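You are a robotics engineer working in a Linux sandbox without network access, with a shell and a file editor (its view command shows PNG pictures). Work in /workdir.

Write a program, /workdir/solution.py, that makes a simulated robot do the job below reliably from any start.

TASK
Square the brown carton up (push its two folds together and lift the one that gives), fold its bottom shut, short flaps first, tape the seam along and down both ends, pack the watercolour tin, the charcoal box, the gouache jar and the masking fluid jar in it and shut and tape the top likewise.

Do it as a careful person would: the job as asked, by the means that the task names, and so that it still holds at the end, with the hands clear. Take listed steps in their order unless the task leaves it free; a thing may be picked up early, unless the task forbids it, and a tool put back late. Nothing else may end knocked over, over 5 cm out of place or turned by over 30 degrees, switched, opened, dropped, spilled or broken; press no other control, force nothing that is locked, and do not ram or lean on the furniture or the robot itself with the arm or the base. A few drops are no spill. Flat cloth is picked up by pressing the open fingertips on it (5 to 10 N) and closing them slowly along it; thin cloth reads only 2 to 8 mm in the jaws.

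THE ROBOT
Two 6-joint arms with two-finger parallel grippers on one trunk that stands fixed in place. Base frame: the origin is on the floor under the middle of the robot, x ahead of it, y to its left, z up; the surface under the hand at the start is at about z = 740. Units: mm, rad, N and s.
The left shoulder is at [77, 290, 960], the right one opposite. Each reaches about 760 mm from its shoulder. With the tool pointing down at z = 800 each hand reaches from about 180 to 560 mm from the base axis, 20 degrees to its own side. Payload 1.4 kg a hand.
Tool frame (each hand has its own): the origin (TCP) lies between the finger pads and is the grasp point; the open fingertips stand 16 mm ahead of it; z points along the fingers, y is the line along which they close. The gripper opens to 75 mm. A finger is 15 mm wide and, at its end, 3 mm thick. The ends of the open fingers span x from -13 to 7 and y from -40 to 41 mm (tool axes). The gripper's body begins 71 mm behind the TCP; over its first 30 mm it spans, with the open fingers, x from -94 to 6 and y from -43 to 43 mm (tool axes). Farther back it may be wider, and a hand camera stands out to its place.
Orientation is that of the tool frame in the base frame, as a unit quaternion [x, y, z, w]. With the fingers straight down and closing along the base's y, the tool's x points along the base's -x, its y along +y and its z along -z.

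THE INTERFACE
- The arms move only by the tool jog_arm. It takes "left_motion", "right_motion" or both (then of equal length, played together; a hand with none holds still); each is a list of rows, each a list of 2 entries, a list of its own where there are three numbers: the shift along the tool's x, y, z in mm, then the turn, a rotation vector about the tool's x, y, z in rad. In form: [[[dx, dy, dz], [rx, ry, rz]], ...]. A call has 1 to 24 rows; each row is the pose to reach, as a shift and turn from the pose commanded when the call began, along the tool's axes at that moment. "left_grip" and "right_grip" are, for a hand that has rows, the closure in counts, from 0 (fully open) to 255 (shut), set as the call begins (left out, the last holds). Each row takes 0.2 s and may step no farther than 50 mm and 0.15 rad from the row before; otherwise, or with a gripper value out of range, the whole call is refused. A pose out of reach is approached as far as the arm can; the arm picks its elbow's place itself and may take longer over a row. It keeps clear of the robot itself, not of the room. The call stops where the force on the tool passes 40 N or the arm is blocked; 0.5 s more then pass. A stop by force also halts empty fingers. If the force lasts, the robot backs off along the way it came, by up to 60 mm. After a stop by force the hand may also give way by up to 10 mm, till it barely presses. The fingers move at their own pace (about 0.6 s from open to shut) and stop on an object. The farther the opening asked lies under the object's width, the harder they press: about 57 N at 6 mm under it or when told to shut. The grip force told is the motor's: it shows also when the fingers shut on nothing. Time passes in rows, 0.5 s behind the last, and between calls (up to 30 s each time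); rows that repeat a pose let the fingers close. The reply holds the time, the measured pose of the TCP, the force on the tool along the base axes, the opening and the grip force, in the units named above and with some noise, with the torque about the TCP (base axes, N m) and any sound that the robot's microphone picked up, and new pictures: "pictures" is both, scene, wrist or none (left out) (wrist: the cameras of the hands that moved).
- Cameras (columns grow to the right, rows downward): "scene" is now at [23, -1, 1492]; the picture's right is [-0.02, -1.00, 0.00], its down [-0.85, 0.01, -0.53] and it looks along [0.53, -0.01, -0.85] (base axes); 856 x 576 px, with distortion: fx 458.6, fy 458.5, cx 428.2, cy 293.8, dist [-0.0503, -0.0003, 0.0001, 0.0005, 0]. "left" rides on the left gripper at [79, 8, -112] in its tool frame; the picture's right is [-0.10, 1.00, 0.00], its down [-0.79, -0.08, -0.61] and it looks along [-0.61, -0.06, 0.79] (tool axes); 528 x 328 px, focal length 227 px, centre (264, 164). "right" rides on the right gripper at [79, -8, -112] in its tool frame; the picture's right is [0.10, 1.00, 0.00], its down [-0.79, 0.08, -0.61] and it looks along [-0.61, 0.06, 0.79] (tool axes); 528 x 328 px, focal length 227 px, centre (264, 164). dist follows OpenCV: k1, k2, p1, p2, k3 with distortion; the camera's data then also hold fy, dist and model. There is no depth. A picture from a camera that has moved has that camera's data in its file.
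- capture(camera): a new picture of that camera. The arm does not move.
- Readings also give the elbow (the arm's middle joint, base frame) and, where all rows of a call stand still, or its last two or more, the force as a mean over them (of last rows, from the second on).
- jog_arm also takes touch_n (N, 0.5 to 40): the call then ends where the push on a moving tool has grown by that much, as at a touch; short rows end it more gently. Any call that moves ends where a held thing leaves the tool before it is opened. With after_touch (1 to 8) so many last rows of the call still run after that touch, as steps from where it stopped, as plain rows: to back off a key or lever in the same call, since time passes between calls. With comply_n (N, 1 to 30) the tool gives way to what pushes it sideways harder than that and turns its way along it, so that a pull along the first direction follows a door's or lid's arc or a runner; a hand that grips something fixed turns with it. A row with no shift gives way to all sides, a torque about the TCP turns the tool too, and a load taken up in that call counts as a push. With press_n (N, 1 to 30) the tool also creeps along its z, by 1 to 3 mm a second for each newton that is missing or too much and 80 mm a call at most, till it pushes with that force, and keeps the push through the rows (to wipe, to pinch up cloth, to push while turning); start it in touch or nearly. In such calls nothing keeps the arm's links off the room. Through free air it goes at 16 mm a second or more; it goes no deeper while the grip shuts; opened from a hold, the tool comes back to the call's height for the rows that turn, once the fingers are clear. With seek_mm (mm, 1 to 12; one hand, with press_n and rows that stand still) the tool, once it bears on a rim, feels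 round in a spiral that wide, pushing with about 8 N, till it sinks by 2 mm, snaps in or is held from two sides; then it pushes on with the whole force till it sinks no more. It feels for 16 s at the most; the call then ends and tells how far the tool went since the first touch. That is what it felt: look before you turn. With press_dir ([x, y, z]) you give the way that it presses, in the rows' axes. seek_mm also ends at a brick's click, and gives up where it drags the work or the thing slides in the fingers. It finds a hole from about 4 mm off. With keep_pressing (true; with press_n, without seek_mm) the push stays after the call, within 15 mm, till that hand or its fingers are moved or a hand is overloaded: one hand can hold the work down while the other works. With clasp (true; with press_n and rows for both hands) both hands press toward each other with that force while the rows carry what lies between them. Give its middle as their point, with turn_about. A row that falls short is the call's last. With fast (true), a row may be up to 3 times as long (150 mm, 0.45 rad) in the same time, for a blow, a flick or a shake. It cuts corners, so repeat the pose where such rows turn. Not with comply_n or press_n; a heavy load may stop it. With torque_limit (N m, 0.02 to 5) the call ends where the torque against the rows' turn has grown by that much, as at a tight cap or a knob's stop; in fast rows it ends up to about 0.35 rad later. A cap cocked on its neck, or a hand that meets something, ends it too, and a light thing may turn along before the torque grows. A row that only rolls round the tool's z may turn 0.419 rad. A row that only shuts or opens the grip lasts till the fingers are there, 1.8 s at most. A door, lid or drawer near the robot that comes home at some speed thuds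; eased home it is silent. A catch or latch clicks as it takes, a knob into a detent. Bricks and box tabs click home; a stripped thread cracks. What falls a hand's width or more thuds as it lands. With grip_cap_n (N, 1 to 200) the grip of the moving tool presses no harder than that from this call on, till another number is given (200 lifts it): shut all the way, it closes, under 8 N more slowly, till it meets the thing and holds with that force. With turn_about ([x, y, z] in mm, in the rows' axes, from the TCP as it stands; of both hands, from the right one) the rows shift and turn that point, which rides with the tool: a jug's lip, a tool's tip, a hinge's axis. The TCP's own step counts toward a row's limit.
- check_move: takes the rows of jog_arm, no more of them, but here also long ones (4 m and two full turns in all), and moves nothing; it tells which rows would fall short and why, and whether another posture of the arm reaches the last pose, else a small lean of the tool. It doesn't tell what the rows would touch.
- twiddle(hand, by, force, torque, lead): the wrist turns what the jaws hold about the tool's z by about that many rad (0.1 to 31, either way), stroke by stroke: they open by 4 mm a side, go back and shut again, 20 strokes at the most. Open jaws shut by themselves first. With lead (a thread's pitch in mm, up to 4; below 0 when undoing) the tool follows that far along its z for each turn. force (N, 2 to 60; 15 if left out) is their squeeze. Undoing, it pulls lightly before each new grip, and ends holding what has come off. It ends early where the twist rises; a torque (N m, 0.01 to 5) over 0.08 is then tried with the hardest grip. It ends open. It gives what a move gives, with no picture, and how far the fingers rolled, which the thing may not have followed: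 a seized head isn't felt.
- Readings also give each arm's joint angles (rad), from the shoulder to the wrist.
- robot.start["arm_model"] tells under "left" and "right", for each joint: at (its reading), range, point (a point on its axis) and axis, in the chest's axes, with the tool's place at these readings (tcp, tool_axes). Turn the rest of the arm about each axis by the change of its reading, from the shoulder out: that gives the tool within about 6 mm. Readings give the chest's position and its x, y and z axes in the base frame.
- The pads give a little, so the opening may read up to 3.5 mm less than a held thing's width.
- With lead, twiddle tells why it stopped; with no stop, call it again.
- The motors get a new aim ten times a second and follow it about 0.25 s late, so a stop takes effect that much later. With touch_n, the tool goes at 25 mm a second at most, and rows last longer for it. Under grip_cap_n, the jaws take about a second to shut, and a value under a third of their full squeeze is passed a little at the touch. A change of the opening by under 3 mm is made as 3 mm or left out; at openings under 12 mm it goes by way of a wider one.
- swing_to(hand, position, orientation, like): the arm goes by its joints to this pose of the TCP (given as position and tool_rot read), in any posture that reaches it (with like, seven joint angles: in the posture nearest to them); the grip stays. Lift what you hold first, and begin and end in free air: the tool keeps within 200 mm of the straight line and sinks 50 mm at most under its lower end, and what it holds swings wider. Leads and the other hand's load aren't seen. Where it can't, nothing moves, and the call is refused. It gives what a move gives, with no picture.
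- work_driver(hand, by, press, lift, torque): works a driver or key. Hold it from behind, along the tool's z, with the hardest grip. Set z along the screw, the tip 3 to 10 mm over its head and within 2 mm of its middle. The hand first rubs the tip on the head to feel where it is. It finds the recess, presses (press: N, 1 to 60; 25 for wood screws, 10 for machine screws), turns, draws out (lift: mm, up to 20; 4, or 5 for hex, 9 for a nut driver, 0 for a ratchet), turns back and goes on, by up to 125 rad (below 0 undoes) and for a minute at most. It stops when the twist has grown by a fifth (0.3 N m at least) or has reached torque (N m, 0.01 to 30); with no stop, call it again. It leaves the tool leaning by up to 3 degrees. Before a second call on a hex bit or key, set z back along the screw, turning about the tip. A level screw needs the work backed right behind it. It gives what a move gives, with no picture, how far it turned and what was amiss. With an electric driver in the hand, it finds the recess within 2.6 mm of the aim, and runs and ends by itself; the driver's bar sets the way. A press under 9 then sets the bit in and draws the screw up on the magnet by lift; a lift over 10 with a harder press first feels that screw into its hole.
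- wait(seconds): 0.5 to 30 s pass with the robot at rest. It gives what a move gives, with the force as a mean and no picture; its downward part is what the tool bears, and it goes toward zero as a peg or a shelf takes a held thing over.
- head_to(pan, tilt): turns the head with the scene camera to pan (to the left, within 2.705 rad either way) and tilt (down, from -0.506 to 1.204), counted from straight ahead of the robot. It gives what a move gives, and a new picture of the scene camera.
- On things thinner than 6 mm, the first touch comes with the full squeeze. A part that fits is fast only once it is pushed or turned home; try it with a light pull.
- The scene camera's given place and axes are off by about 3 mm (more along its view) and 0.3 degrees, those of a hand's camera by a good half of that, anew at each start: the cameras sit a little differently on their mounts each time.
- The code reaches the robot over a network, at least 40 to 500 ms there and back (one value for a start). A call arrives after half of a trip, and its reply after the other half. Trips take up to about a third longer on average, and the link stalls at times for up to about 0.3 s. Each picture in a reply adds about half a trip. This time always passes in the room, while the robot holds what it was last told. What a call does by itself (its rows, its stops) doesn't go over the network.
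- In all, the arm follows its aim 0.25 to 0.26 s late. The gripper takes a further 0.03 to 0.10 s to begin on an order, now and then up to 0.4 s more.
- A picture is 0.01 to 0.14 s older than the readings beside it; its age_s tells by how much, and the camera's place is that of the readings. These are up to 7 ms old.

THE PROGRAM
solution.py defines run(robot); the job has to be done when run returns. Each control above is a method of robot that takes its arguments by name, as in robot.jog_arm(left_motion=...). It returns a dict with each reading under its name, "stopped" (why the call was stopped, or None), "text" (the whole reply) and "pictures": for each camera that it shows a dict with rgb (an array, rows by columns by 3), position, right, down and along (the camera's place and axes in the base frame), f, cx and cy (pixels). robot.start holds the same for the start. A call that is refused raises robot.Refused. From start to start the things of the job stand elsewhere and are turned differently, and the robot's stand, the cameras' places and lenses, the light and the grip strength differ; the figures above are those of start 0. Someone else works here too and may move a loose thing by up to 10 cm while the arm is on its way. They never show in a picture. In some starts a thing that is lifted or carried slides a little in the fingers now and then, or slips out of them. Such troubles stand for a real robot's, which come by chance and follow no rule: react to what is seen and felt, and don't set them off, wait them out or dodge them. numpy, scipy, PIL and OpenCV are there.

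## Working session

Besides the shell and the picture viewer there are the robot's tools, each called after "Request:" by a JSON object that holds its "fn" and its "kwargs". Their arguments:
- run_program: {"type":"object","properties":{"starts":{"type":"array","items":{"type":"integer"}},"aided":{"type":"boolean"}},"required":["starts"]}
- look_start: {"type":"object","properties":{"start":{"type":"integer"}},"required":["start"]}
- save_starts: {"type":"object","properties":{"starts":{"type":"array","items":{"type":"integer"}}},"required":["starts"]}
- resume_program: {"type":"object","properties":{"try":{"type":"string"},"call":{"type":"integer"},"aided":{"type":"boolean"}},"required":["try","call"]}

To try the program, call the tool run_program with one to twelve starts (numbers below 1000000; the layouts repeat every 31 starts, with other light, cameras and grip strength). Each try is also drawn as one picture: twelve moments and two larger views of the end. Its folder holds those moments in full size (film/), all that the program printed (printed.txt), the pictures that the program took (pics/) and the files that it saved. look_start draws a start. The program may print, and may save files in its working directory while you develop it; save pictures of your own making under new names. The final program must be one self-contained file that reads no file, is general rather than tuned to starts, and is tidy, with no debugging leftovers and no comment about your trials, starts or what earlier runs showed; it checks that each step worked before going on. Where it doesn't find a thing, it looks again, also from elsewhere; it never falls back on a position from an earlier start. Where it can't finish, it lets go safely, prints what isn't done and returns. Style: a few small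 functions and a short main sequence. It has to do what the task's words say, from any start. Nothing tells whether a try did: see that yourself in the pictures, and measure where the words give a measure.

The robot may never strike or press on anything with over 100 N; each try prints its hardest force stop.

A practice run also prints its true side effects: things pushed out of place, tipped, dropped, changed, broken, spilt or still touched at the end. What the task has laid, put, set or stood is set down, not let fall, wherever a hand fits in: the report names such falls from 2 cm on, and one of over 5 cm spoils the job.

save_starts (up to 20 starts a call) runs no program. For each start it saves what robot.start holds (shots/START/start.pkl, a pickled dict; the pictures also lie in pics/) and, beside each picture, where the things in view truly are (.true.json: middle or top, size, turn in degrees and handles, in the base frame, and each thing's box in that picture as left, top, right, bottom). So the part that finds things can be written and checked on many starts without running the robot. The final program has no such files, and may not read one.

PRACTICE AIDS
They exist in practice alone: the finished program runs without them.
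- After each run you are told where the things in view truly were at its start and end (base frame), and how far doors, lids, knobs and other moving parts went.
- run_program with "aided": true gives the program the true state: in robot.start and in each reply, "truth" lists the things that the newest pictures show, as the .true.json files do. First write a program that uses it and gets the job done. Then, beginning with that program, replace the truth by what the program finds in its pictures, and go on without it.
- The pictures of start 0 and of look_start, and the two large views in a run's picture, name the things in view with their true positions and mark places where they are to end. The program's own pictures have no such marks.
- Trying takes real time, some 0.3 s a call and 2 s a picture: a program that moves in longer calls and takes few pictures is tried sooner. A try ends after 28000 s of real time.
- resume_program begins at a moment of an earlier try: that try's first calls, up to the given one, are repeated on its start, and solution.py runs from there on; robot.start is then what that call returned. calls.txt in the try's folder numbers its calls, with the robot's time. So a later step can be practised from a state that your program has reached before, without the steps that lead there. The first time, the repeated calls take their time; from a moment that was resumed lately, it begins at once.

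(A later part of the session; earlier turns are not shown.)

```bash
cd /workdir; cat src/d_view.py src/e_things.py 
```

```text
# ---------------------------------------------------------------- seeing

def camera_of(picture):
    T = shift(*picture["position"])
    T[:3, :3] = np.column_stack([picture["right"], picture["down"], picture["along"]])
    return T


class View:
    """A picture, with its camera's pose and its colours as seen against the table's."""

    def __init__(self, picture, camera, arms, bare, table_colours):
        self.lens = {key: picture[key] for key in ("f", "fy", "cx", "cy", "dist") if picture.get(key) is not None}
        self.camera = camera
        red, green, blue = np.moveaxis(np.log(cv2.GaussianBlur(np.float32(picture["rgb"]), (0, 0), 0.6) + 6), -1, 0)
        warm, greenish = red - blue, green - (red + blue) / 2
        self.hidden = np.zeros(warm.shape, np.uint8)
        for arm in arms:
            self.hide(*arm.balls(arm.q))
        if len(table_colours) < 6:
            pixels = self.project(bare)
            table_colours.append(self.sample(np.dstack([warm, greenish]), pixels)[self.visible(pixels)])
        table = np.vstack([*table_colours, [0, 0]])
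        tint = np.median(table[table[:, 0] <= np.percentile(table[:, 0], 35)], 0).astype(np.float32)
        warm, greenish, light = warm - tint[0], greenish - tint[1], (red + green + blue) / 3
        light = light - np.median(light)
        self.colours = {"card": np.clip((warm - 0.16) / 0.4, 0, 1) * (greenish > -0.12),
                        "warm": warm,
                        "hot": np.clip((warm - 0.35) / 0.7, 0, 1),
                        "not blue": np.clip(warm, -0.6, 0.1) / 0.8 + light / 2,
                        "blue": np.clip((-warm - 0.2) / 0.3, 0, 1),
                        "black": np.clip((-light - 0.4) / 0.5, 0, 1) * (np.abs(warm - 0.05) < 0.3),
                        "light": light / 0.9,
                        "paper": light / 0.6 + np.clip(warm, 0, 0.25) / 0.4,
                        "yellow": np.clip((greenish - 0.12) / 0.25, 0, 1),
                        "pink": np.clip((-greenish - 0.04) / 0.12, 0, 1) * (warm < 0.95),
                        "red": np.clip((-greenish - 0.05) / 0.3, 0, 1)}

    def project(self, points, camera=None):
        local = at(inv(self.camera if camera is None else camera), points)
        depth = np.maximum(local[..., 2], 10)
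        x, y = np.clip(local[..., 0] / depth, -20, 20), np.clip(local[..., 1] / depth, -20, 20)
        k1, k2, p1, p2, k3 = self.lens.get("dist", np.zeros(5))
        r = np.minimum(x * x + y * y, 2.5)
        gain = 1 + r * (k1 + r * (k2 + r * k3))
        x, y = x * gain + 2 * p1 * x * y + p2 * (r + 2 * x * x), y * gain + p1 * (r + 2 * y * y) + 2 * p2 * x * y
        f = self.lens["f"]
        return np.stack([self.lens["cx"] + f * x, self.lens["cy"] + self.lens.get("fy", f) * y], -1) - 0.5

    def hide(self, centres, radii):
        around = np.array([(cos(a), sin(a), 0) for a in range(0, 360, 30)])
        for centre, radius in zip(centres, radii):
            sight = centre - self.camera[:3, 3]
            if sight @ self.camera[:3, 2] > radius + 5:
                rim = centre + 1.1 * radius * at(pointing(sight, x=self.camera[:3, 0]), around)
                cv2.fillConvexPoly(self.hidden, cv2.convexHull(np.int32(self.project(rim))), 1)

    @staticmethod
    def sample(image, pixels):
        grid = np.float32(pixels).reshape(len(pixels), -1, 2)
        values = cv2.remap(image, grid, None, cv2.INTER_LINEAR, borderMode=cv2.BORDER_REPLICATE)
        return values.reshape(pixels.shape[:-1] + image.shape[2:])

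    def visible(self, pixels):
        inside = ((pixels > 2) & (pixels < np.array(self.hidden.shape[::-1]) - 3)).all(-1)
        return inside & (self.sample(self.hidden, pixels) == 0)

    def plan_view(self, colour, xs, ys, height):
        """The colour as it lies on a level plane (rows along x), and where that is in sight."""
        points = np.stack(np.broadcast_arrays(xs[:, None], ys[None], height), -1)
        pixels = self.project(points)
        return self.sample(self.colours[colour], pixels), self.visible(pixels)


def outline(view, camera, parts):
    """Places on the silhouette of convex parts: two corners' numbers, a share between them, the outward normal."""
    first, hulls, places = 0, [], []
    for part in parts:
        pixels = np.float32(view.project(part, camera))
        order = cv2.convexHull(pixels, returnPoints=False)[:, 0]
        along = np.roll(pixels[order], -1, 0) - pixels[order]
        lengths = np.linalg.norm(along, axis=1) + 1e-6
        normals = along[:, ::-1] * [1, -1] / lengths[:, None]
        hulls.append((normals, (normals * pixels[order]).sum(1)))
        for i, j, length, normal in zip(order, np.roll(order, -1), lengths, normals):
            count = int(min(length / 5 + (0.6 if len(part) > 8 else 0), 30))
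            places += [(first + i, first + j, (k + 0.5) / count, *normal) for k in range(count)]
        first += len(part)
    places = np.array(places).reshape(-1, 5)
    outside = view.project(points_at(parts, places), camera) + 1.5 * places[:, 3:]
    covered = np.any([(outside @ normals.T < offsets).all(1) for normals, offsets in hulls], 0)
    return places[~covered]


def points_at(parts, places):
    corners, share = np.vstack(parts), places[:, 2:3]
    return corners[places[:, 0].astype(int)] * (1 - share) + corners[places[:, 1].astype(int)] * share


def edges(view, camera, parts, colour, reach):
    """Seek the colour's edge near the silhouette. Gives the places in sight, the edge's pixels and where it shows."""
    places = outline(view, camera, parts)
    pixels = view.project(points_at(parts, places), camera)
    if len(places):
        seen = view.visible(pixels)
        places, pixels = places[seen], pixels[seen]
    if not len(places):
        return places, pixels, np.zeros(0, bool)
    offsets = np.arange(-reach - 2.5, reach + 2.6, 0.5)
    profile = view.sample(view.colours[colour], pixels[:, None] + offsets[:, None] * places[:, None, 3:])
    step = sum(profile[:, 5 - k:-5 - k] - profile[:, 5 + k:profile.shape[1] - 5 + k] for k in (2, 3, 4)) / 3
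    offsets = offsets[5:-5]
    best = (np.minimum(step, 1.5) - 0.3 * np.abs(offsets) / reach).argmax(1)
    weights = np.maximum(step, 0) ** 3 * (np.abs(offsets - offsets[best, None]) <= 2) + 1e-9
    found = pixels + ((weights * offsets).sum(1) / weights.sum(1))[:, None] * places[:, 3:]
    return places, found, (step[np.arange(len(best)), best] > 0.4) & view.visible(found)


def fit(scene, guess, spread, reaches, start=None):
    """Adjust numbers till silhouettes lie on their edges. scene(numbers) lists (view, camera, parts, colour).

    Gives the numbers and, for each entry of the scene, how many places match and how many are in sight."""
    guess, spread = np.array(guess, float), np.array(spread, float)
    numbers, free = np.array(guess if start is None else start), np.flatnonzero(spread)
    for reach in reaches:
        matches = [edges(*entry, reach) for entry in scene(numbers)]

        def misses(values):
            return [((view.project(points_at(parts, places[good]), camera) - found[good]) * places[good, 3:]).sum(1)
                    for (view, camera, parts, _), (places, found, good) in zip(scene(values), matches)]

        miss = np.concatenate(misses(numbers))
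        slopes = np.array([np.concatenate(misses(numbers + 0.01 * spread[i] * (np.arange(len(guess)) == i))) - miss
                           for i in free]).T / 0.01
        change = np.zeros(len(free))
        for scale in np.geomspace(reach, max(0.7, reach / 8), 6):
            weighted = slopes.T * 0.25 / (1 + ((miss + slopes @ change) / scale) ** 2)
            change = np.linalg.solve(weighted @ slopes + np.eye(len(free)),
                                     -weighted @ miss - (numbers - guess)[free] / spread[free])
        numbers[free] += change * spread[free]
    return numbers, [((np.abs(m) < 2).sum(), len(match[0])) for m, match in zip(misses(numbers), matches)]


def table_edges(view):
    """The x of the table's front edge and the y of its left edge."""
    def steps(xs, ys, axis):
        maps = [cv2.blur(view.plan_view(colour, xs, ys, TABLE)[0], (1, 3) if axis else (3, 1))
                for colour in ("light", "warm")]
        light, warm = (np.abs(m[3:] - m[:-3]) for m in np.moveaxis(maps, axis + 1, 1))
        return light + 1.5 * warm

    xs, ys = np.arange(440, 130, -2.0), np.arange(60, 480, 2.0)
    lines = np.minimum(steps(xs, np.arange(-640, 90, 5.0), 0), 0.2).mean(1)
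    lines -= np.median(lines[:20])
    first = np.argmax(lines > 0.72 * lines.max())
    front = xs[first + 2 + lines[first:first + 4].argmax()]
    return front, ys[2 + np.percentile(steps(np.arange(front + 20, front + 560, 5.0), ys, 1), 35, axis=1).argmax()]


def clutter_edge(view, front, start):
    """The y, to the right of a start, at which the wooden things on the table begin."""
    ys = np.arange(start, start - 200, -4.0)
    wood = view.plan_view("card", np.arange(front + 60, front + 380, 4.0), ys, TABLE)[0] > 0.5
    return ys[np.argmax(np.r_[wood.mean(0)[:-1] > 0.12, True])]


def search(view, thing, yaws, low, high, taken=()):
    """Slide and turn the thing's silhouette between two corners on the table, but not into the boxes that are taken.
    Gives the best x, y and yaw."""
    eye, cell = view.camera[:3, 3], thing.blur / 2
    state = thing.state.copy()
    level = np.vstack(thing.parts(state))[:, 2].mean()
    stencils = []
    for state[2] in yaws:
        stencils.append([((eye + (p - eye) * ((level - eye[2]) / (p[:, 2:] - eye[2])))[:, :2] - state[:2]) / cell
                         for p in thing.parts(state)])
    half = int(min(max(np.abs(np.vstack(s)).max() for s in stencils), 200)) + 6
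    xs, ys = (np.arange(a - half * cell, b + (half + 1) * cell, cell) for a, b in zip(low, high))
    image, seen = view.plan_view(thing.colour, xs, ys, level)
    filled = cv2.GaussianBlur(image * seen, (0, 0), 4) / (cv2.GaussianBlur(np.float32(seen), (0, 0), 4) + 1e-3)
    image = np.where(seen, image, filled)
    places = np.stack(np.broadcast_arrays(xs[half:-half, None], ys[None, half:-half], TABLE + 10), -1)
    barred, best = sum(box.distance(places) < 0 for box in taken), []
    for yaw, polygons in zip(yaws, stencils):
        mask = np.zeros((2 * half + 1,) * 2, np.float32)
        for polygon in polygons:
            cv2.fillConvexPoly(mask, cv2.convexHull(np.int32((polygon[:, ::-1] + half) * 16)), 1, shift=4)
        mask -= cv2.GaussianBlur(mask, (0, 0), 2)
        score = cv2.matchTemplate(image, mask / np.abs(mask).sum(), cv2.TM_CCORR) - barred
        i, j = np.unravel_index(score.argmax(), score.shape)
        best.append((score[i, j], xs[i + half], ys[j + half], yaw))
    return max(best)[1:]


# ---------------------------------------------------------------- the things on the table

def ring(x, y, z, radius):
    return np.array([(x + radius * cos(a), y + radius * sin(a), z) for a in range(0, 360, 20)])


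def patch(xs, ys, z):
    return np.array([(x, y, z) for x in xs for y in ys], float)


class Thing:
    """Something on the table: its state begins with x, y and yaw; its marks are convex parts of one colour."""

    def __init__(self, name, colour, marks, blocks, period, blur):
        self.name, self.colour, self.marks, self.blocks = name, colour, marks, blocks
        self.period, self.blur = period, blur
        self.state, self.level = np.array([450.0, -100, 0]), 0

    @property
    def spread(self):
        return 20, 20, 10 * bool(self.period)

    @property
    def frame(self):
        return up(spot(*self.state[:3]), self.level)

    def expect(self, frame):
        self.state = np.r_[frame[:2, 3], yaw_of(frame), self.state[3:]]

    def parts(self, state):
        return [at(up(spot(*state[:3]), self.level), mark) for mark in self.marks]

    def boxes(self):
        return [Box(self.frame, *block) for block in self.blocks]


def block(length, width, height):
    return (-length / 2, length / 2), (-width / 2, width / 2), (0, height)


class Item(Thing):
    """A thing to pack; its length lies along its x. Each of its stances, the proper one first, gives its size, the
    colour and the shape that it is known by, and its period, which an upright jar has none of."""

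    def __init__(self, name, *stances):
        super().__init__(name, None, [], [], 0, 4)
        self.stances, self.weight, self.cap = stances, 0.8, 22
        self.lie(0)

    def lie(self, stance):
        (length, width, height), self.colour, mark, self.period = self.stances[stance]
        self.length, self.width, self.height, self.middle = length, width, height, (0, 0, height / 2)
        self.marks, self.blocks = [mark], [block(length, width, height)]
        self.rim = patch(np.linspace(-length / 2, length / 2, 5), (-width / 2, width / 2), 5)
        self.bulk = [(x * (length - width) / 2, 0, height / 2, 0.6 * width) for x in (-1, 0, 1)]

    def ways_to_hold(self):
        """Where fingers may take it: the way they come from, the place along it, and a twist and a tilt."""
        if self.period:
            places, most = (0,) + (-20, 20, -38, 38) * (self.length > 90), 28 if self.width < 40 else 21
            return [(Rz(azimuth) @ shift(along), abs(along) / 40, twist, tilt) for azimuth in (0, 180)
                    for along in places for twist in (0, -14, 14, -most, most) for tilt in (0, -12, 12)]
        return [(Rz(azimuth), 0, 0, tilt) for azimuth in range(0, 360, 15) for tilt in (0, -12, 12)]


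def flat_item(name, size, colour, label, label_colour):
    """A flat box with a label on top. It may also lie on its face or stand on its edge."""
    length, width, height = size
    odd = [(size, colour, Box(np.eye(4), *block(*size)).corners(), 180) for size in (size, (length, height, width))]
    return Item(name, (size, label_colour, patch(*block(*label, 0)[:2], height), 180), *odd)


def jar(name, width, colour):
    """A jar with a coloured lid. It may also lie on its side."""
    lid = np.vstack([ring(0, 0, z, 21.3) for z in (28.5, 42)])
    return Item(name, ((width, width, 42), colour, lid, 0),
                ((42, width, width), colour, at(shift(-21, 0, width / 2) @ Ry(90), lid), 360))


class Gun(Thing):
    """The tape gun, with the handle toward its -x."""

    ROLLER = np.array([141.5, -50.5, 29])

    def __init__(self):
        super().__init__("tape gun", None, [], [], 360, 8)
        self.width, self.height, self.weight, self.middle, self.cap = 22.5, 39, 3.2, (20, 0, 29), 200
        self.bulk = [(36 + x, 9 + y, 29, 36) for x in (-20, 20) for y in (-20, 20)]
        self.bulk += [(125, -42, 29, 34), (-60, -17, 27, 20), (-135, -17, 27, 20)]
        self.lie(0)

    def lie(self, stance):
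        """It lies on its side, or else (-1) stands on its roll and the end of its handle, with the plate toward -y."""
        handle = Box(np.eye(4), (-151, -24), (-27, -8.5), (11.5, 42.5)).corners()
        self.colour, self.marks = "red", [ring(36.3, 9.3, 52.5, 36), handle]
        self.blocks = [((-20, 92), (-46, 64), (0, 58)), ((-153, -20), (-29, -6), (0, 46)),
                       ((60, 155), (-64, -15), (0, 58))]
        if stance < 0:
            edge = shift(z=55) @ Ry(-21) @ Rx(-90) @ shift(-36.3, -9.3, -28)
            rolls = [np.vstack([ring(x, y, z, radius) for z in (4, 52)])
                     for x, y, radius in ((36.3, 9.3, 55), (*self.ROLLER[:2], 12.5))]
            self.colour, self.marks = "hot", [at(edge, part) for part in (handle, *rolls)]
            self.blocks = [((-190, -50), (-20, 20), (0, 75)), ((-55, 100), (-30, 30), (0, 160))]

    def ways_to_hold(self):
        return [(shift(along, -17.5) @ Rz(azimuth), cost, 0, tilt)
                for along, cost in ((-72, 0), (-52, 0.3), (-95, 1.5), (-120, 4))
                for azimuth in (0, 180) for tilt in (0, -12, 12, -22, 22)]


class Carton(Thing):
    """State: x, y, yaw and its shape. That is the angle between its walls; how far the flaps at its near or upper end
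    are folded in (the short ones at +y and -y, the long one at +x or on top, the other long one); and the quarter
    turns that it has been tipped: 0 it lies, 1 its bottom is up, 2 it lies taped, 3 it stands on its bottom."""

    LENGTH, WIDTH, FLAP, BOARD = 200, 140, 70, 3.6

    def __init__(self):
        super().__init__("carton", "card", [], [], 180, 10)
        self.state = np.array([450.0, -200, 0, 2, 0, 0, 0, 0, 0])

    def middle(self, state):
        """The height of the walls' middle."""
        return {1: 121, 3: 53}.get(state[8], self.WIDTH / 2 * sin(state[3]) + self.BOARD)

    @property
    def top(self):
        """A frame in the middle of the standing carton's upper end, as high as that is when shut."""
        return up(self.frame, self.middle(self.state) + 53)

    def panels(self, state):
        """Walls and flaps. Lying, the tube's axis is the carton's x; standing, its z."""
        side = self.WIDTH * np.array([-cos(state[3]), sin(state[3])])
        b = -(side + [self.LENGTH, 0]) / 2
        a, c, d = b + [self.LENGTH, 0], b + side, -b
        walls = (a, d, 47, state[4]), (c, b, 47, state[5]), (d, c, 51, state[6]), (b, a, 51, state[7])
        half, panels = self.BOARD / 2, []
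        for start, end, hinge, fold in walls:
            length = np.linalg.norm(end - start)
            wall = shift(0, *start) @ Rx(np.degrees(np.arctan2(*(end - start)[::-1]))) @ shift(z=-half)
            flap = (0, self.FLAP), (2, length - 2), (-half, half)
            panels += [(wall, (-hinge, hinge), (0, length), (-half, half)),
                       (wall @ shift(-hinge) @ Ry(180 + fold), *flap),
                       (wall @ shift(hinge) @ Ry(-90 * (state[8] > 1)), *flap)]
        frame = spot(*state[:3]) @ shift(z=self.middle(state)) @ Ry(state[8] % 2 * 90)
        return [Box(frame @ T, *extent) for T, *extent in panels]

    def parts(self, state):
        return [panel.corners() for panel in self.panels(state)]

    def boxes(self):
        return self.panels(self.state)


def the_things():
    things = (Carton(), Gun(), flat_item("watercolour tin", (115, 50, 22), "blue", (105, 39.5), "not blue"),
              flat_item("charcoal box", (110, 36, 26), "black", (100, 28.5), "light"),
              jar("gouache jar", 45, "yellow"), jar("masking fluid jar", 41, "pink"))
    return {thing.name: thing for thing in things}


ITEMS = "watercolour tin", "charcoal box", "gouache jar", "masking fluid jar"
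FLAT_ITEMS = ITEMS[:2]
```

```bash
cd /workdir; cat src/f_find.py src/h_square.py src/i_turn.py
```

```text
# ---------------------------------------------------------------- finding things

def match(views, thing, guess, spread, least=0.4):
    """Fit a thing to the views; gives its state and the share that matches of its outline in sight, which counts
    as no less than a given part of the whole."""
    state, counts = fit(lambda x: [(view, view.camera, thing.parts(x), thing.colour) for view in views],
                        guess, np.pad(spread, (0, len(guess) - len(spread))), (12, 8, 5, 3, 3))
    matched, seen = np.sum(counts, 0)
    whole = len(outline(views[0], views[0].camera, thing.parts(state)))
    return state, matched / max(seen, least * whole, 8)


def sight(rig, name, views, spread=None, reach=130, enough=0.62):
    """Update a thing from the views: where it should be, or else within reach of there. Tells how well it matches."""
    thing = rig.things[name]
    spread = thing.spread if spread is None else spread
    state, share = match(views, thing, thing.state, spread) if name in rig.known else (None, 0)
    low = np.maximum(thing.state[:2] - reach, (rig.front, -420 if name in ITEMS else -760))
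    high = np.minimum(thing.state[:2] + reach, (rig.front + 470, rig.left_edge - 10))
    yaws = thing.state[2] + (np.arange(-thing.period / 2, thing.period / 2, 4) if thing.period else np.zeros(1))
    taken = rig.gun.boxes() if name in ITEMS and "tape gun" in rig.known else []
    taken += [Box(rig.carton.frame, *block(220, 280, 99))] * (name == "tape gun")
    needed, least = share + 0.1 * (share >= enough), 0.85 if name == "tape gun" and name in rig.known else 0.4
    for view in views:
        if share < 0.8 and reach:
            guess = np.r_[search(view, thing, yaws, low, high, taken), thing.state[3:]]
            found = match(views, thing, guess, spread, least)
            if found[1] >= max(needed, share):
                state, share = found
    twins = [rig.things[other] for other in FLAT_ITEMS if name in FLAT_ITEMS and other != name
             and (other in rig.known or rig.things[other].level)]
    if share < enough or any(np.hypot(*(state[:2] - twin.state[:2])) < 25 for twin in twins):
        return 0
    thing.state = state
    rig.known.add(name)
    return share


def judge(rig, *shapes):
    """Find the carton, and tell which of the shapes fits it best. The first is the likeliest, and one that fits only
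    when it is turned far round is unlikely."""
    rig.stand_aside()
    carton, view, place, results = rig.carton, rig.look(), rig.carton.state[:3], []
    for shape in shapes:
        carton.state = np.r_[place, shape]
        share = sight(rig, "carton", [view], (20, 20, 10, 6 * (shape[0] > 10)), reach=250)
        turned = abs(wrap(carton.state[2] - place[2], 180)) > 60
        results.append((share * (1 if results else 1.04) * (0.85 if turned else 1), carton.state))
        spy(rig, "judge", (share, *carton.state))
    best = int(np.argmax([share for share, _ in results]))
    share, carton.state = results[best]
    if not share:
        find(rig, "carton")
    return best


def find(rig, name, spread=None):
    """Look for a thing: from the head, then with the arms out of the way, then from the hands."""
    if not sight(rig, name, [rig.look()], spread):
        rig.stand_aside()
        if not sight(rig, name, [rig.look()], spread, reach=600):
            middle = np.r_[rig.things[name].state[:2], TABLE]
            for arm in rig.arms:
                for posture in outlooks(rig, arm, middle, 2):
                    rig.travel({arm: posture})
                    if sight(rig, name, [rig.look(arm)], spread, reach=300):
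                        return rig.things[name]
                rig.travel({arm: ASIDE})
            rig.known -= {name} - {"carton"}
            raise Trouble(f"the {name} can't be found")
    return rig.things[name]


def approach(rig, name, choose, grips=None, spread=None):
    """Go to the poses that choose() gives first, and look from there; starts anew if the thing has moved."""
    thing = rig.things[name]
    for _ in range(4):
        choice = choose()
        before = thing.frame
        widths = grips if isinstance(grips, dict) else {arm: grips for arm in choice[0] if grips is not None}
        rig.travel(choice[0], widths, hold=2)
        views = [rig.look(arm) for arm, goal in choice[0].items() if goal is not ASIDE] + [rig.look()]
        seen = sight(rig, name, views, spread, reach=0)
        if not seen:
            find(rig, name, spread)
        if near(before, thing.frame, 12, 0.15):
            if not seen:
                rig.travel(choice[0])
            return choice
        spy(rig, "moved", (name, apart(before, thing.frame)))
    raise Trouble(f"the {name} doesn't stay where it is seen")


def outlooks(rig, arm, middle, count):
    """Postures, as unlike as can be, in which the hand's camera looks at a point from its own side."""
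    random, found = np.random.default_rng(1), []
    for distance in np.linspace(270, 720, 2500):
        way = heading(random.uniform(-110, 30) * arm.side, random.uniform(35, 88))
        eye = shift(*(middle - way * distance)) @ pointing(way, x=np.cross(UP, way))
        T = eye @ Rz(random.uniform(-100, 100)) @ Rx(-8) @ inv(arm.camera)
        if arm.slack(T) > 0.2 and 850 < T[2, 3] < 1080:
            found.append(arm.solve(T))
    found = np.array(found)
    centres, radii = arm.balls(found)
    own_side = (arm.side * (centres[..., 1] - np.clip(middle[1], -120, 0)) - radii).min(-1) > 15
    found = found[own_side & (arm.clearance(found, rig.boxes()) > 45)][:90]
    chosen = list(found[:1])
    while 0 < len(chosen) < count:
        chosen.append(found[np.linalg.norm(found[:, None] - chosen, axis=2).min(1).argmax()])
    order = [arm.q]
    while chosen:
        order.append(chosen.pop(int(np.linalg.norm(chosen - order[-1], axis=1).argmin())))
    return order[1:]


def face_carton(view, carton):
    """Turn the flat carton's frame so that its +y points to the fold next to the slits in its upper side."""
    def brightness(y):
        strips = [[(x, y + dy, 11) for x in (-105, -90, -75, -60, 60, 75, 90, 105)] for dy in range(-8, 9)]
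        return view.sample(view.colours["light"], view.project(at(carton.frame, strips))).mean(1).min()

    carton.state[2] = wrap(carton.state[2] + 180 * (brightness(-33) < brightness(33)))


def survey(rig):
    """Find the table, the leaflet that stands on it, and the things of the job."""
    rig.stand_aside()
    rig.call("head_to", pan=-0.08, tilt=1.0)
    view = rig.look()
    rig.front, rig.left_edge = table_edges(view)
    page = np.vstack([patch([0], (-210, 210), 0), patch([150], (-210, 210), 265)])
    leaflet = Thing("leaflet", "paper", [page], [], 360, 10)
    leaflet.state[:2] = rig.front + 400, -200
    sheet = spot(*search(view, leaflet, np.arange(-24, 25, 2), (rig.front + 300, -450), (rig.front + 520, 0)))
    rig.fixed.append(Box(sheet @ Ry(29.5), (-4, 200), (-215, 215), (-10, 310)))
    rig.back = at(sheet, patch([0], (-210, 210), 0))[:, 0].min()
    rig.gun.state[1] = -500
    for name in rig.things:
        if not sight(rig, name, [view], reach=450):
            find(rig, name)
    face_carton(view, rig.carton)
    clutter = clutter_edge(view, rig.front, rig.gun.state[1] - 135)
    rig.fixed.append(Box(np.eye(4), (rig.front + 85, 1200), (-1500, clutter + 15), (0, 930)))
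    rig.work = spot(max(410, rig.front + 70), np.clip(rig.gun.state[1] + 420, -125, -40))
    return view


def calibrate(rig, head_view):
    """Fit the arms' joint offsets and the cameras' mounts to views of the things from many postures."""
    middle, shots = np.r_[rig.carton.state[:2], TABLE], []
    for postures in zip(*(outlooks(rig, arm, middle, 6) for arm in rig.arms)):
        rig.travel(dict(zip(rig.arms, postures)), hold=4)
        shots += [(rig.look(arm), arm, arm.q) for arm in rig.arms]
    things = list(rig.things.values())

    def nudge(x):
        return shift(*x[:3]) @ turn(x[3:])

    def own(x, arm):
        return np.split(x[6:21] if arm is rig.left else x[21:36], (6, 9))

    def scene(x, count):
        cameras = [(head_view, head_view.camera @ nudge(x[:6]))]
        for view, arm, q in shots:
            offset, base, mount = own(x, arm)
            cameras.append((view, shift(*base) @ links(arm.side, q + offset)[-1] @ arm.camera @ nudge(mount)))
        places = x[36:].reshape(-1, 3)[:count]
        parts = [thing.parts(np.r_[place, thing.state[3:]]) for place, thing in zip(places, things)]
        return [(view, camera, p, thing.colour) for view, camera in cameras for p, thing in zip(parts, things)]

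    arm_spread = [0.012, 0.012, 0.015, 0.04, 0.03, 0.05, 10, 4, 3] + [1.5] * 3 + [0.003] * 3
    guess = np.concatenate([np.zeros(36)] + [thing.state[:3] for thing in things])
    spread = np.concatenate([[3, 3, 4] + [0.005] * 3, arm_spread, arm_spread] + [thing.spread for thing in things])
    x, _ = fit(lambda x: scene(x, 1), guess, spread * (np.arange(len(guess)) < 39), (40, 28, 18, 10, 6))
    x, counts = fit(lambda x: scene(x, len(things)), guess, spread, (8, 5, 3, 3), x)
    matched, seen = np.sum(counts[::len(things)], 0)
    if matched < 0.8 * seen:
        raise Trouble("the views of the hands and the head don't agree")
    rig.head = rig.head @ nudge(x[:6])
    for arm in rig.arms:
        arm.offset, base, mount = own(x, arm)
        arm.base, arm.camera = shift(*base), arm.camera @ nudge(mount)
        arm.goal = arm.frames(arm.want)[-1]
    rig.fixed[1].span[0, 1] = 165 + max(0, *(arm.base[0, 3] for arm in rig.arms))
    for place, thing in zip(x[36:].reshape(-1, 3), things):
        thing.state[:3] = place




# ---------------------------------------------------------------- squaring the carton up

def flat_way(rig):
    """The frames that the flat carton passes as it is slid, and then turned, to where both hands reach its folds."""
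    now = rig.carton.frame
    depth = max(121 * cos(a) + 172 * abs(sin(a)) for a in np.linspace(0, yaw_of(now), 7))
    middle = min(rig.work[0, 3], rig.back - depth - 20), np.clip(rig.gun.state[1] + 370, -230, -85)
    slid, turned = spot(*middle, yaw_of(now)), spot(*middle)
    return [blend(A, B, s) for A, B in ((now, slid), (slid, turned)) for s in np.linspace(0, 1, 7)]


def work_zone(rig):
    """The room that the standing carton takes as it is turned, and what it will put out of reach behind it."""
    behind = [Box(np.eye(4), (x, 1000), (-400, y), (0, 999)) for x, y in ((690, 0), (520, -70))]
    return [Box(rig.work @ Rz(yaw), (-75, 75), (-105, 105), (0, 240)) for yaw in (-15, 0, 20, 40, 60, 80)] + behind


def flat_zone(rig):
    """The room that the flat carton takes on its way, and the left hand at its fold."""
    way = flat_way(rig)
    return [Box(F, (-121, 121), (-172, 172), (0, 15)) for F in way] + [Box(way[-1], (-10, 100), (0, 280), (0, 99))]


def place_flat(rig):
    """Clear the items away and slide the flat carton into place: with both hands, where the left one reaches it."""
    def choose():
        frames = [F for F in flat_way(rig) if abs(wrap(yaw_of(F) - rig.carton.state[2])) < 45]
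        halfway = inv(blend(frames[0], frames[-1], 0.5))[:3, :3]
        poses = {arm: touching(rig, arm, "carton", halfway @ (-10, 95 * arm.side, 11), frames) for arm in rig.arms}
        if any(T is None for T in poses.values()):
            frames = frames[:7]
            poses = {rig.right: touching(rig, rig.right, "carton", (0, 0, 11), frames)}
        if poses[rig.right] is None:
            raise Trouble("no hand can slide the carton")
        return {arm: hover(frames[0] @ poses[arm]) if arm in poses else ASIDE for arm in rig.arms}, poses, frames

    for _ in range(6):
        clear(rig, work_zone(rig) + flat_zone(rig), 10)
        if near(rig.carton.frame, flat_way(rig)[-1], 15, 0.13):
            return
        _, poses, frames = approach(rig, "carton", choose, 75)
        drag(rig, "carton", poses, frames, 6)
        rig.carton.expect(frames[-1])
        find(rig, "carton")
    raise Trouble("the flat carton can't be slid into place")


def feel_table(rig, poses):
    """Touch the table with the shut fingertips, and correct the arms' heights by it."""
    rig.move(poses, step=12)
    rig.move({arm: up(T, 730 - at(T, TIP)[2]) for arm, T in poses.items()}, step=5, hold=2)
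    for arm in poses:
        arm.base = up(arm.base, TABLE - at(arm.pose, patch((-13, 7), (-3, 3), 16))[:, 2].min())
        arm.goal = arm.frames(arm.want)[-1]


def open_up(rig):
    """Push the two folds together, lift the right one, and bend the walls past square so that they spring back to it.

    A fold gives only when pushed on its seam. With one finger on the table, each hand's upper finger is just that
    high."""
    carton, left, right = rig.carton, rig.left, rig.right
    edge = {left: (0, -3, 16), right: (0, 6.5, 16)}

    def finger(arm, y, z, tilt):
        return arm.eased(fingertip(carton.frame, (0, y, z), Rx(-arm.side * tilt) @ pointing(-UP, y=Y), edge[arm]))

    def at_folds(gap, height=0):
        return {left: finger(left, 170.5 + gap, 3 + height, 30), right: finger(right, -170.5 - gap, 8.5 + height, 40)}

    def on_wall(angle, radius, gap):
        inward, height = arc(angle - 90, radius, gap)
        return finger(right, inward - 30, height + 3.6, 40)

    def squeeze(angle, force, down):
        diagonal = carton.frame[:3, :3] @ unit([0, 200 + 140 * cos(angle), -140 * sin(angle)])
        return {left: -max(force - 6, 0.6 * force) * diagonal * (1, 1, 0) - down * UP,
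                right: force * diagonal - 2 * UP * (angle == 0)}

    def shear(*stages):
        for angle, force, radius, gap, tilt in stages:
            rig.move({left: finger(left, 170.5, 6 * sin(tilt), tilt), right: on_wall(angle, radius, gap)},
                     squeeze(angle, force, 5 + force / 5), step=8)
            spy(rig, "square", angle)
        return np.linalg.norm(at(left.pose, edge[left]) - at(right.pose, edge[right]))

    approach(rig, "carton", lambda: [at_folds(15, 55)], {left: 0, right: 7})
    feel_table(rig, at_folds(15, 8))
    rig.move(at_folds(15, 8), step=12)
    rig.move(at_folds(9, 1), step=5, settle=1)
    rig.move(at_folds(0), squeeze(0, 3, 1), step=5)
    rig.move(at_folds(0), squeeze(0, 3, 10))
    rig.move(at_folds(0), squeeze(0, 24, 10))
    flat = shear((7, 28, 140, 0, 30))
    if shear((13, 24, 140, 0, 30), (20, 17, 140, 0, 30), (30, 12, 140, 0, 30), (42, 9, 140, 0, 30)) > flat - 3:
        shear((7, 10, 140, 0, 30))
        rig.relax(at_folds(15, 8), step=8)
        raise Trouble("the folds don't give")
    shear((60, 6, 140, 0, 30), (80, 4, 138, 1, 36), (95, 2, 135, 2, 45), (110, 1.5, 130, 2, 52), (120, 1, 124, 2, 54))
    rig.relax({left: [finger(left, 205, 40, 54), finger(left, 280, 180, 50)]})
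    rig.move({right: [on_wall(angle, 118, 2) for angle in (130, 140, 150)]}, step=10, hold=2)
    spy(rig, "square", 150)
    rig.relax({right: [finger(right, y, z, 40) for y, z in ((45, 112), (15, 147), (-20, 187))]}, step=15)
    carton.expect(carton.frame @ shift(y=72))


def square_up(rig):
    for _ in range(3):
        judge(rig, *((angle, 0, 0, 0, 0, 0) for angle in (2, 85, 60, 40, 22)))
        if rig.carton.state[3] > 72:
            return
        if rig.carton.state[3] > 12:
            break
        rig.carton.state[3] = 2
        place_flat(rig)
        open_up(rig)
    raise Trouble("the carton isn't square")


# ---------------------------------------------------------------- moving the carton between both hands

def clasping(rig, frame, pitches, toes, gap=0):
    """Both hands with their fingers aslant on the end walls, on either side of a frame's origin."""
    poses = {}
    for arm, pitch, toe in zip(rig.arms, pitches, toes):
        along = heading(0, pitch)
        hand = pointing(sin(toe) * along - arm.side * cos(toe) * Y, x=np.cross(Y, along))
        contact = -1, -9 * np.sign(hand[:3, 1] @ along), 14
        poses[arm] = arm.eased(fingertip(frame, (0, arm.side * (103 + gap), 0), hand, contact))
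    return poses


def above(rig, frame, pitches, toes):
    """Both hands clear of the end walls and looking at them."""
    return clasping(rig, up(frame, 60), np.where(np.greater(pitches, 90), 60, pitches), np.add(toes, 10), 40)


def standing_clasp(rig, frame, lift=0):
    """The frame between the fingertips, and the hands' pitches and toes, that hold the standing carton at a frame."""
    turned = np.clip(yaw_of(frame) / 55, 0, 1)
    steeper = max(0, 380 - frame[0, 3]) / 2.5
    pitches = 45 + steeper + (40 if rig.carton.state[8] == 3 else 15) * turned, 40 + steeper - 12 * turned
    return up(frame, rig.carton.top[2, 3] - TABLE - 37 + lift), pitches, (50 + 8 * turned,) * 2


def carry(rig, way, force):
    """Clasp the carton and move it. way() lists the frames between the fingertips, with the hands' pitches and toes."""
    def squeeze(frame):
        return rig.both(lambda side: -side * force * frame[:3, 1])

    clear(rig, work_zone(rig), 0)
    approach(rig, "carton", lambda: [above(rig, *way()[0])], 12)
    stages = way()
    rig.move(clasping(rig, *stages[0], 14), settle=1)
    rig.move(clasping(rig, *stages[0]), step=5, hold=0)
    rig.move(clasping(rig, *stages[0]), squeeze(stages[0][0]), hold=2)
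    for stage in stages[1:]:
        rig.move(clasping(rig, *stage), squeeze(stage[0]), step=12, hold=0)
        spy(rig, "carry", 0)
        if np.linalg.norm(at(rig.left.pose, TIP) - at(rig.right.pose, TIP)) < 180:
            raise Trouble("the carton has slipped from between the hands")
    rig.relax(clasping(rig, *stages[-1], 25), step=12)
    rig.move(above(rig, *stages[-1]))


def tip_over(rig, turns):
    """Give the carton a quarter turn away from the robot: in the air at first, then about its far edge on the table."""
    carton = rig.carton

    def way():
        corners = at(inv(carton.frame), np.vstack(carton.parts(carton.state)))
        pivot = corners[:, 2].max() - 37
        ahead = corners[:, 0].max()
        edges = carton.frame @ shift(ahead), rig.work @ shift(-carton.middle(carton.state))
        stages = (0, 0), (0, 14), (15, 17), (30, 19), (45, 17), (58, 10), (68, 2), (79, -1), (90, -3)
        return [(up(blend(*edges, min(angle / 58, 1)), lift) @ shift(*at(Ry(angle), (-ahead, 0, pivot))),
                 [24 + 74 * min(angle / 72, 1)] * 2, (48, 48)) for angle, lift in stages]

    shapes = [(88, 0, 0, 0, 0, turns), (88, *[90 * (turns == 2)] * 4, turns - 1)]
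    for _ in range(3):
        if judge(rig, *shapes) == 0:
            return
        if carton.state[0] < 375:
            swivel(rig, 0)
        carry(rig, way, 10)
        carton.expect(rig.work)
    raise Trouble("the carton can't be tipped over")


def swivel(rig, yaw):
    """Slide the standing carton to the work place, turned by this angle."""
    carton, goal = rig.carton, rig.work @ Rz(yaw)

    def way():
        stages = [(0, 0)] + [(share, 4) for share in np.linspace(0, 1, 6)[1:]] + [(1, -1)]
        return [standing_clasp(rig, blend(carton.frame, goal, share), lift) for share, lift in stages]

    for _ in range(3):
        if near(carton.frame, goal, 22, 0.14):
            return
        carry(rig, way, 7.5)
        carton.expect(goal)
        find(rig, "carton")
    raise Trouble("the carton can't be turned")


def lead_by_flap(rig, place):
    """Slide and turn the open carton with the right hand, by its near long flap."""
    carton, hand, goal = rig.carton, rig.right, place(rig)

    def pinch(frame):
        inward, height = arc(carton.state[7], 54, 0)
        return frame @ shift(inward - 72, 0, carton.top[2, 3] - TABLE + height) @ lean(0, 25, x=-Y)

    for _ in range(3):
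        if near(carton.frame, goal, 22, 0.14):
            return
        approach(rig, "carton", lambda: [{hand: up(pinch(carton.frame), 65), rig.left: ASIDE}], 50)
        rig.move({hand: pinch(carton.frame)}, step=15)
        rig.grip({hand: 0})
        if not 1 < hand.width < 8:
            raise Trouble("the fingers missed the flap")
        way = [pinch(blend(carton.frame, goal, share)) for share in np.linspace(0, 1, 8)]
        rig.move({hand: way}, step=14, angle=0.07, settle=1)
        rig.grip({hand: 50})
        rig.move({hand: up(pinch(goal), 65)})
        carton.expect(goal)
        find(rig, "carton")
    raise Trouble("the carton can't be slid into place")
```

```bash
cd /workdir; cat src/k_tape.py src/l_pack.py; ls runs/091_start1016 runs/091_start1016/film; cat runs/091_start1016/printed.txt
```

```text
# ---------------------------------------------------------------- taping

GUN_GRASP = shift(-48, -17.5, 25) @ Ry(-15) @ pointing(-UP, x=X)


def gun_room(rig, place, *more):
    """How far the gun would keep from the other things if it lay at a place."""
    balls, boxes = np.array(rig.gun.bulk), [*rig.boxes(but=["tape gun"])[1:], *more]
    return min((box.distance(at(place, balls[:, :3])) - balls[:, 3]).min() for box in boxes)


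def readiness(rig, place):
    """How far the gun at a place keeps out of the way of the work, and the room that the hand has to take it."""
    lane = Box(rig.work @ Rz(55), (-160, 0), (-235, -100), (0, 200))
    return gun_room(rig, place, lane), room(rig, rig.right, place @ GUN_GRASP, "tape gun")


def gun_parks(rig):
    """Places where the gun lies ready for taping, with their cost."""
    places = []
    for x, y, yaw in itertools.product(range(390, 511, 20), range(-510, -360, 20), range(30, 71, 10)):
        gap, space = readiness(rig, spot(x, y, yaw))
        if gap > 0 and space > 5 and x > rig.front + 55:
            cost = abs(x - 430) / 80 + abs(yaw - 60) / 30 - min(gap, 35) / 20 - min(space, 15) / 20
            places.append((cost, spot(x, y, yaw)))
    return sorted(places, key=lambda place: place[0])


def park_gun(rig):
    move_thing(rig, "tape gun", lambda: gun_parks(rig))


def ready_gun(rig):
    if min(readiness(rig, rig.gun.frame) + np.array([12, 0])) < 0:
        park_gun(rig)


def take_gun(rig):
    """Take the gun for taping; if it doesn't lie right for that, turn it first."""
    def choose():
        ready_gun(rig)
        return [{rig.right: hover(rig.gun.frame @ GUN_GRASP)}]

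    approach(rig, "tape gun", choose, 75)
    pick(rig, rig.right, "tape gun", GUN_GRASP, GUN_GRASP)
    spy(rig, "gun", 0)


def leaning(frame, pitch):
    """The hand's pose that carries the gun low over a place, nose down, but so little that it would fall flat."""
    return frame @ shift(z=25 + 155 * sin(pitch)) @ Ry(pitch) @ GUN_GRASP


def beside_carton(rig):
    return leaning(rig.carton.frame @ shift(-35, -215) @ Rz(180), 42)


def gun_way(rig):
    """Poses that turn the gun toward the carton."""
    hand, lying = rig.right, rig.gun.frame
    swing = wrap(rig.carton.state[2] + 70 - yaw_of(lying)) + 110
    poses = [leaning(lying @ Rz(swing * share), 42 * share) for share in (1 / 3, 2 / 3)]
    return [T for T in poses if hand.slack(T) > 0.03 and hand.clearance(hand.solve(T), rig.boxes()) > 8]


def hold_shut(rig):
    """Press both long flaps down with the left hand's open fingers, at the end of the seam that is taped last."""
    def astride(height):
        return {rig.left: fingertip(rig.carton.top, (0, 70, height), pointing(heading(-90, 45), x=-UP), (7, 0, 16))}

    approach(rig, "carton", lambda: [astride(95)], 75)
    rig.move(astride(70), settle=1)
    for height, force, width in ((45, 1, 75), (30, 5, 70), (15, 8, 60), (0, 12, 50)):
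        rig.move(astride(height), {rig.left: -force * UP}, step=8, grips={rig.left: width})
    rig.carton.state[6:8] = 90
    if not sight(rig, "carton", [rig.look()], (8, 8, 4, 2), reach=0) or rig.left.pose[2, 3] > rig.left.goal[2, 3] + 12:
        raise Trouble("the flaps aren't held shut")


def hold_aside(rig):
    """Shift the left hand from the seam to the far flap, out of the gun's way."""
    def on_flap(*point):
        return fingertip(rig.carton.top, point, pointing(heading(-150, 45), x=Y))

    rig.relax({rig.left: up(rig.left.goal, 25)})
    rig.move({rig.left: [on_flap(60, 70, 40), on_flap(52, 20, 15)]}, settle=1, grips={rig.left: 0})
    rig.move({rig.left: on_flap(52, 20, 0)}, step=6, hold=0)
    rig.move({rig.left: rig.left.goal}, {rig.left: -12 * UP})


def lay_tape(rig):
    """Roll the gun up one end wall, along the seam and down the other wall, and part the tape."""
    hand, top = rig.right, rig.carton.top
    hand.point = at(inv(hand.grasp), Gun.ROLLER)

    def pose(y, z, tilt):
        return top @ shift(0, y, z) @ Rx(tilt) @ pointing(-X, x=-UP) @ shift(*-Gun.ROLLER) @ hand.grasp

    def roll(y, z, tilt, along=0, down=0, **options):
        rig.move({hand: pose(y, z, tilt)}, {hand: top[:3, :3] @ (0, along, -down)}, step=6, angle=0.05, **options)
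        check_hold(hand)
        spy(rig, "roll", (y, z, tilt, *at(inv(top) @ hand.pose, hand.point)))
        return at(inv(top) @ hand.pose, hand.point)

    def hop(*points):
        rig.relax({hand: [pose(*point) for point in points]}, step=12, settle=1)

    rig.move({hand: pose(-142, -40, 10)}, step=23, angle=0.07, hold=0)
    rig.heard.clear()
    for force in 5.5, 7.5:
        hop((-132, -48, 10))
        roll(-114, -48, 10, 1)
        start = roll(-114, -48, 10, force, hold=3)[1] + 19
        for z in range(-16, 5, 4):
            if roll(-114, z, 10, force - 1)[2] > -12:
                break
        if "rip" in rig.heard:
            break
        hop((-132, -8, 10))
    else:
        raise Trouble("no tape comes off the roll")
    hop((-124, -5, 10), (-120, 26, 5), (start, 24, 5))
    roll(start, 12, 5, 0, 1)
    roll(start, 12, 5, 0, 5)
    roll(-15, 12, -10, 0.5, 5)
    hold_aside(rig)
    roll(50, 12, -30, 0.5, 5)
    roll(start + 175, 12, -50, 0.5, 4.5)
    level = roll(start + 191, 12, -56, 0.5, 3.5)[2] - 12
    hop((start + 195, level + 26, -56), (start + 226, level + 22, -56))
    hop((start + 224, level - 11, -56))
    roll(start + 209, level - 11, -56, -1)
    roll(start + 209, level - 11, -56, -5.5, hold=2)
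    roll(start + 209, level - 48, -56, -5.5)
    roll(start + 209, level - 9, -56, -3)
    roll(start + 228, level - 9, -56)
    rig.move({hand: [pose(140, 50, -25), pose(-140, 80, 0), beside_carton(rig)]})
    spy(rig, "parted", 0)


def tape_shows(view, frame):
    """How much warmer the middle of a stretch of the tape's way looks than the card on either side."""
    middle, sides = (view.project(at(frame, patch(xs, (-3, 0, 3), 0)))
                     for xs in (range(-12, 13, 6), (-52, -40, 40, 52)))
    if unit(view.camera[:3, 3] - frame[:3, 3]) @ frame[:3, 2] < 0.2 or not view.visible(middle).all():
        return 0
    beside = view.sample(view.colours["warm"], sides)[view.visible(sides)]
    return np.median(view.sample(view.colours["warm"], middle)) - np.median(beside) if len(beside) > 3 else 0


def is_taped(rig):
    """Look whether the tape runs all along the seam and down both end walls."""
    if rig.carton.state[6:8].min() < 70:
        return False
    flaps_at(rig, LONG, 90)
    views = [rig.look()]
    approach(rig, "carton", lambda: [above(rig, *standing_clasp(rig, rig.carton.frame))], 12)
    views += [rig.look(arm) for arm in rig.arms]
    stretches = [shift(y=y) for y in range(-90, 91, 20)]
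    stretches += [shift(0, 103 * side, z) @ Rx(-90 * side) for side in (1, -1) for z in (-14, -31)]
    shows = [max(tape_shows(view, rig.carton.top @ stretch) for view in views) for stretch in stretches]
    spy(rig, "tape", shows)
    return min(shows) > 0.15


def tape_once(rig):
    flaps_at(rig, LONG, 50, 90)
    swivel(rig, 53)
    take_gun(rig)
    hold_shut(rig)
    for T in *gun_way(rig), beside_carton(rig):
        rig.travel({rig.right: T}, hold=0)
    lay_tape(rig)
    rig.relax({rig.left: up(rig.left.goal, 60)})
    for T in gun_way(rig)[::-1]:
        rig.travel({rig.right: T}, hold=0)
    put(rig, rig.right, rig.gun.frame)
    rig.right.point = TIP


def tape_seam(rig):
    if is_taped(rig):
        return ready_gun(rig)
    tape_once(rig)
    if not is_taped(rig):
        raise Trouble("the tape has a gap")


def return_gun(rig):
    home = rig.homes["tape gun"]
    places = sorted(((np.hypot(x, y) / 20 + abs(yaw) / 15, shift(x, y) @ home @ Rz(yaw))
                     for x, y, yaw in itertools.product((0, -10, 10), repeat=3)), key=lambda place: place[0])
    for _ in range(3):
        rig.stand_aside()
        if near(find(rig, "tape gun").frame, home, 28, 0.3):
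            return
        if not best_move(rig, "tape gun", places):
            park_gun(rig)
        move_thing(rig, "tape gun", lambda: places)
    raise Trouble("the tape gun isn't back in its place")


# ---------------------------------------------------------------- packing

# Each item's place across the carton, its height, where along it the fingers hold it, and the hand's tilt.
# The jars stand on the flat things, since the short flaps sweep the carton's ends.
SLOTS = {"watercolour tin": (31, 8, -10, 16), "charcoal box": (-34, 8, -10, 16),
         "gouache jar": (31, 30, 0, 12), "masking fluid jar": (-33, 34, 0, 12)}


def work_place(rig):
    return rig.work


def packing_place(rig):
    """Where the carton's length points to the right shoulder, which lets the upright hand fit in."""
    x, y = max(410, rig.front + 105), -185
    return spot(x, y, np.degrees(np.arctan2(y + 300, x - 60)) - 90)


def upright_grasp(rig, name, frame):
    """How the right hand can take an item for packing if it lies at this frame: the room it has, and its pose."""
    item = rig.things[name]
    held = shift(SLOTS[name][2], 0, 21 if item.period else 38) @ pointing(-UP, x=-X)
    poses = [Rz(azimuth) @ held for azimuth in range(0, 360, 180 if item.period else 30)]
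    gaps = [room(rig, rig.right, frame @ T, name) for T in poses]
    best = int(np.argmax([min(gap, 15) + 5 * min(rig.right.slack(frame @ T), 0.5) for gap, T in zip(gaps, poses)]))
    return gaps[best], poses[best], held


def handover_places(rig, name):
    near = [entry for entry in free_places(rig, name) if np.hypot(*(entry[1][:2, 3] - (60, -300))) < 475]
    return list(itertools.islice((entry for entry in near[:500] if upright_grasp(rig, name, entry[1])[0] > 12), 60))


def pack(rig, name):
    """Bring an item within the right hand's reach, and set it down in its place in the carton."""
    item, hand, (across, level, _, tilt) = rig.things[name], rig.right, SLOTS[name]

    def choose():
        if upright_grasp(rig, name, item.frame)[0] < 2:
            if not handover_places(rig, name):
                clear(rig, [HANDOVER], 0)
            move_thing(rig, name, lambda: handover_places(rig, name), bring_near)
        _, shut, held = upright_grasp(rig, name, item.frame)
        return {hand: hover(item.frame @ shut), rig.left: ASIDE}, shut, held

    def over_slot(rise):
        lifted = shift(across, 0, level + item.width / 2 * sin(tilt))
        return rig.carton.frame @ lifted @ Ry(-tilt * np.sign(across)) @ shift(z=rise) @ Rz(90) @ hand.grasp

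    def over_flap():
        return shift(*rig.carton.frame[:3, :3] @ (0, -50, 83 - level)) @ over_slot(100)

    if item.level:
        return
    pick(rig, hand, name, *approach(rig, name, choose, 75)[1:])
    approach(rig, "carton", lambda: [{hand: over_flap()}])
    rig.move({hand: over_slot(108 - level)}, settle=1)
    check_hold(hand)
    spy(rig, "mouth", 0)
    rig.move({hand: over_slot(0)}, step=12, hold=2)
    spy(rig, "slot", 0)
    check_hold(hand)
    hand.held = None
    rig.grip({hand: item.width + 9})
    rig.move({hand: [over_slot(108 - level), over_flap()]}, step=18)
    item.expect(rig.carton.frame @ shift(across) @ Rz(90))
    if not shows_in_carton(rig, name, level):
        raise Trouble(f"the {name} doesn't show in the carton")
runs/091_start1016:
calls.txt
film
film.png
pics
printed.txt
solution.py

runs/091_start1016/film:
00_0s.png
01_157s.png
02_317s.png
03_453s.png
04_519s.png
05_582s.png
06_641s.png
07_658s.png
08_666s.png
09_676s.png
10_722s.png
11_760s.png
Trouble: the charcoal box has been moved.
Trouble: the carton slides away under the long flaps.
Trouble: the carton slides away under the long flaps.
Trouble: the carton slides away under the long flaps.
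Trouble: the carton slides away under the long flaps.
Trouble: the long flaps don't go down.
Trouble: the carton slides away under the long flaps.
Not done: folding the long bottom flaps; taping the bottom; turning it back; laying it on its side; standing it on its bottom; opening its top; bringing it to the right hand; packing the watercolour tin; packing the charcoal box; packing the gouache jar; packing the masking fluid jar; bringing it back to the middle; folding the short top flaps; folding the long top flaps; taping the top; putting the tape gun back
```

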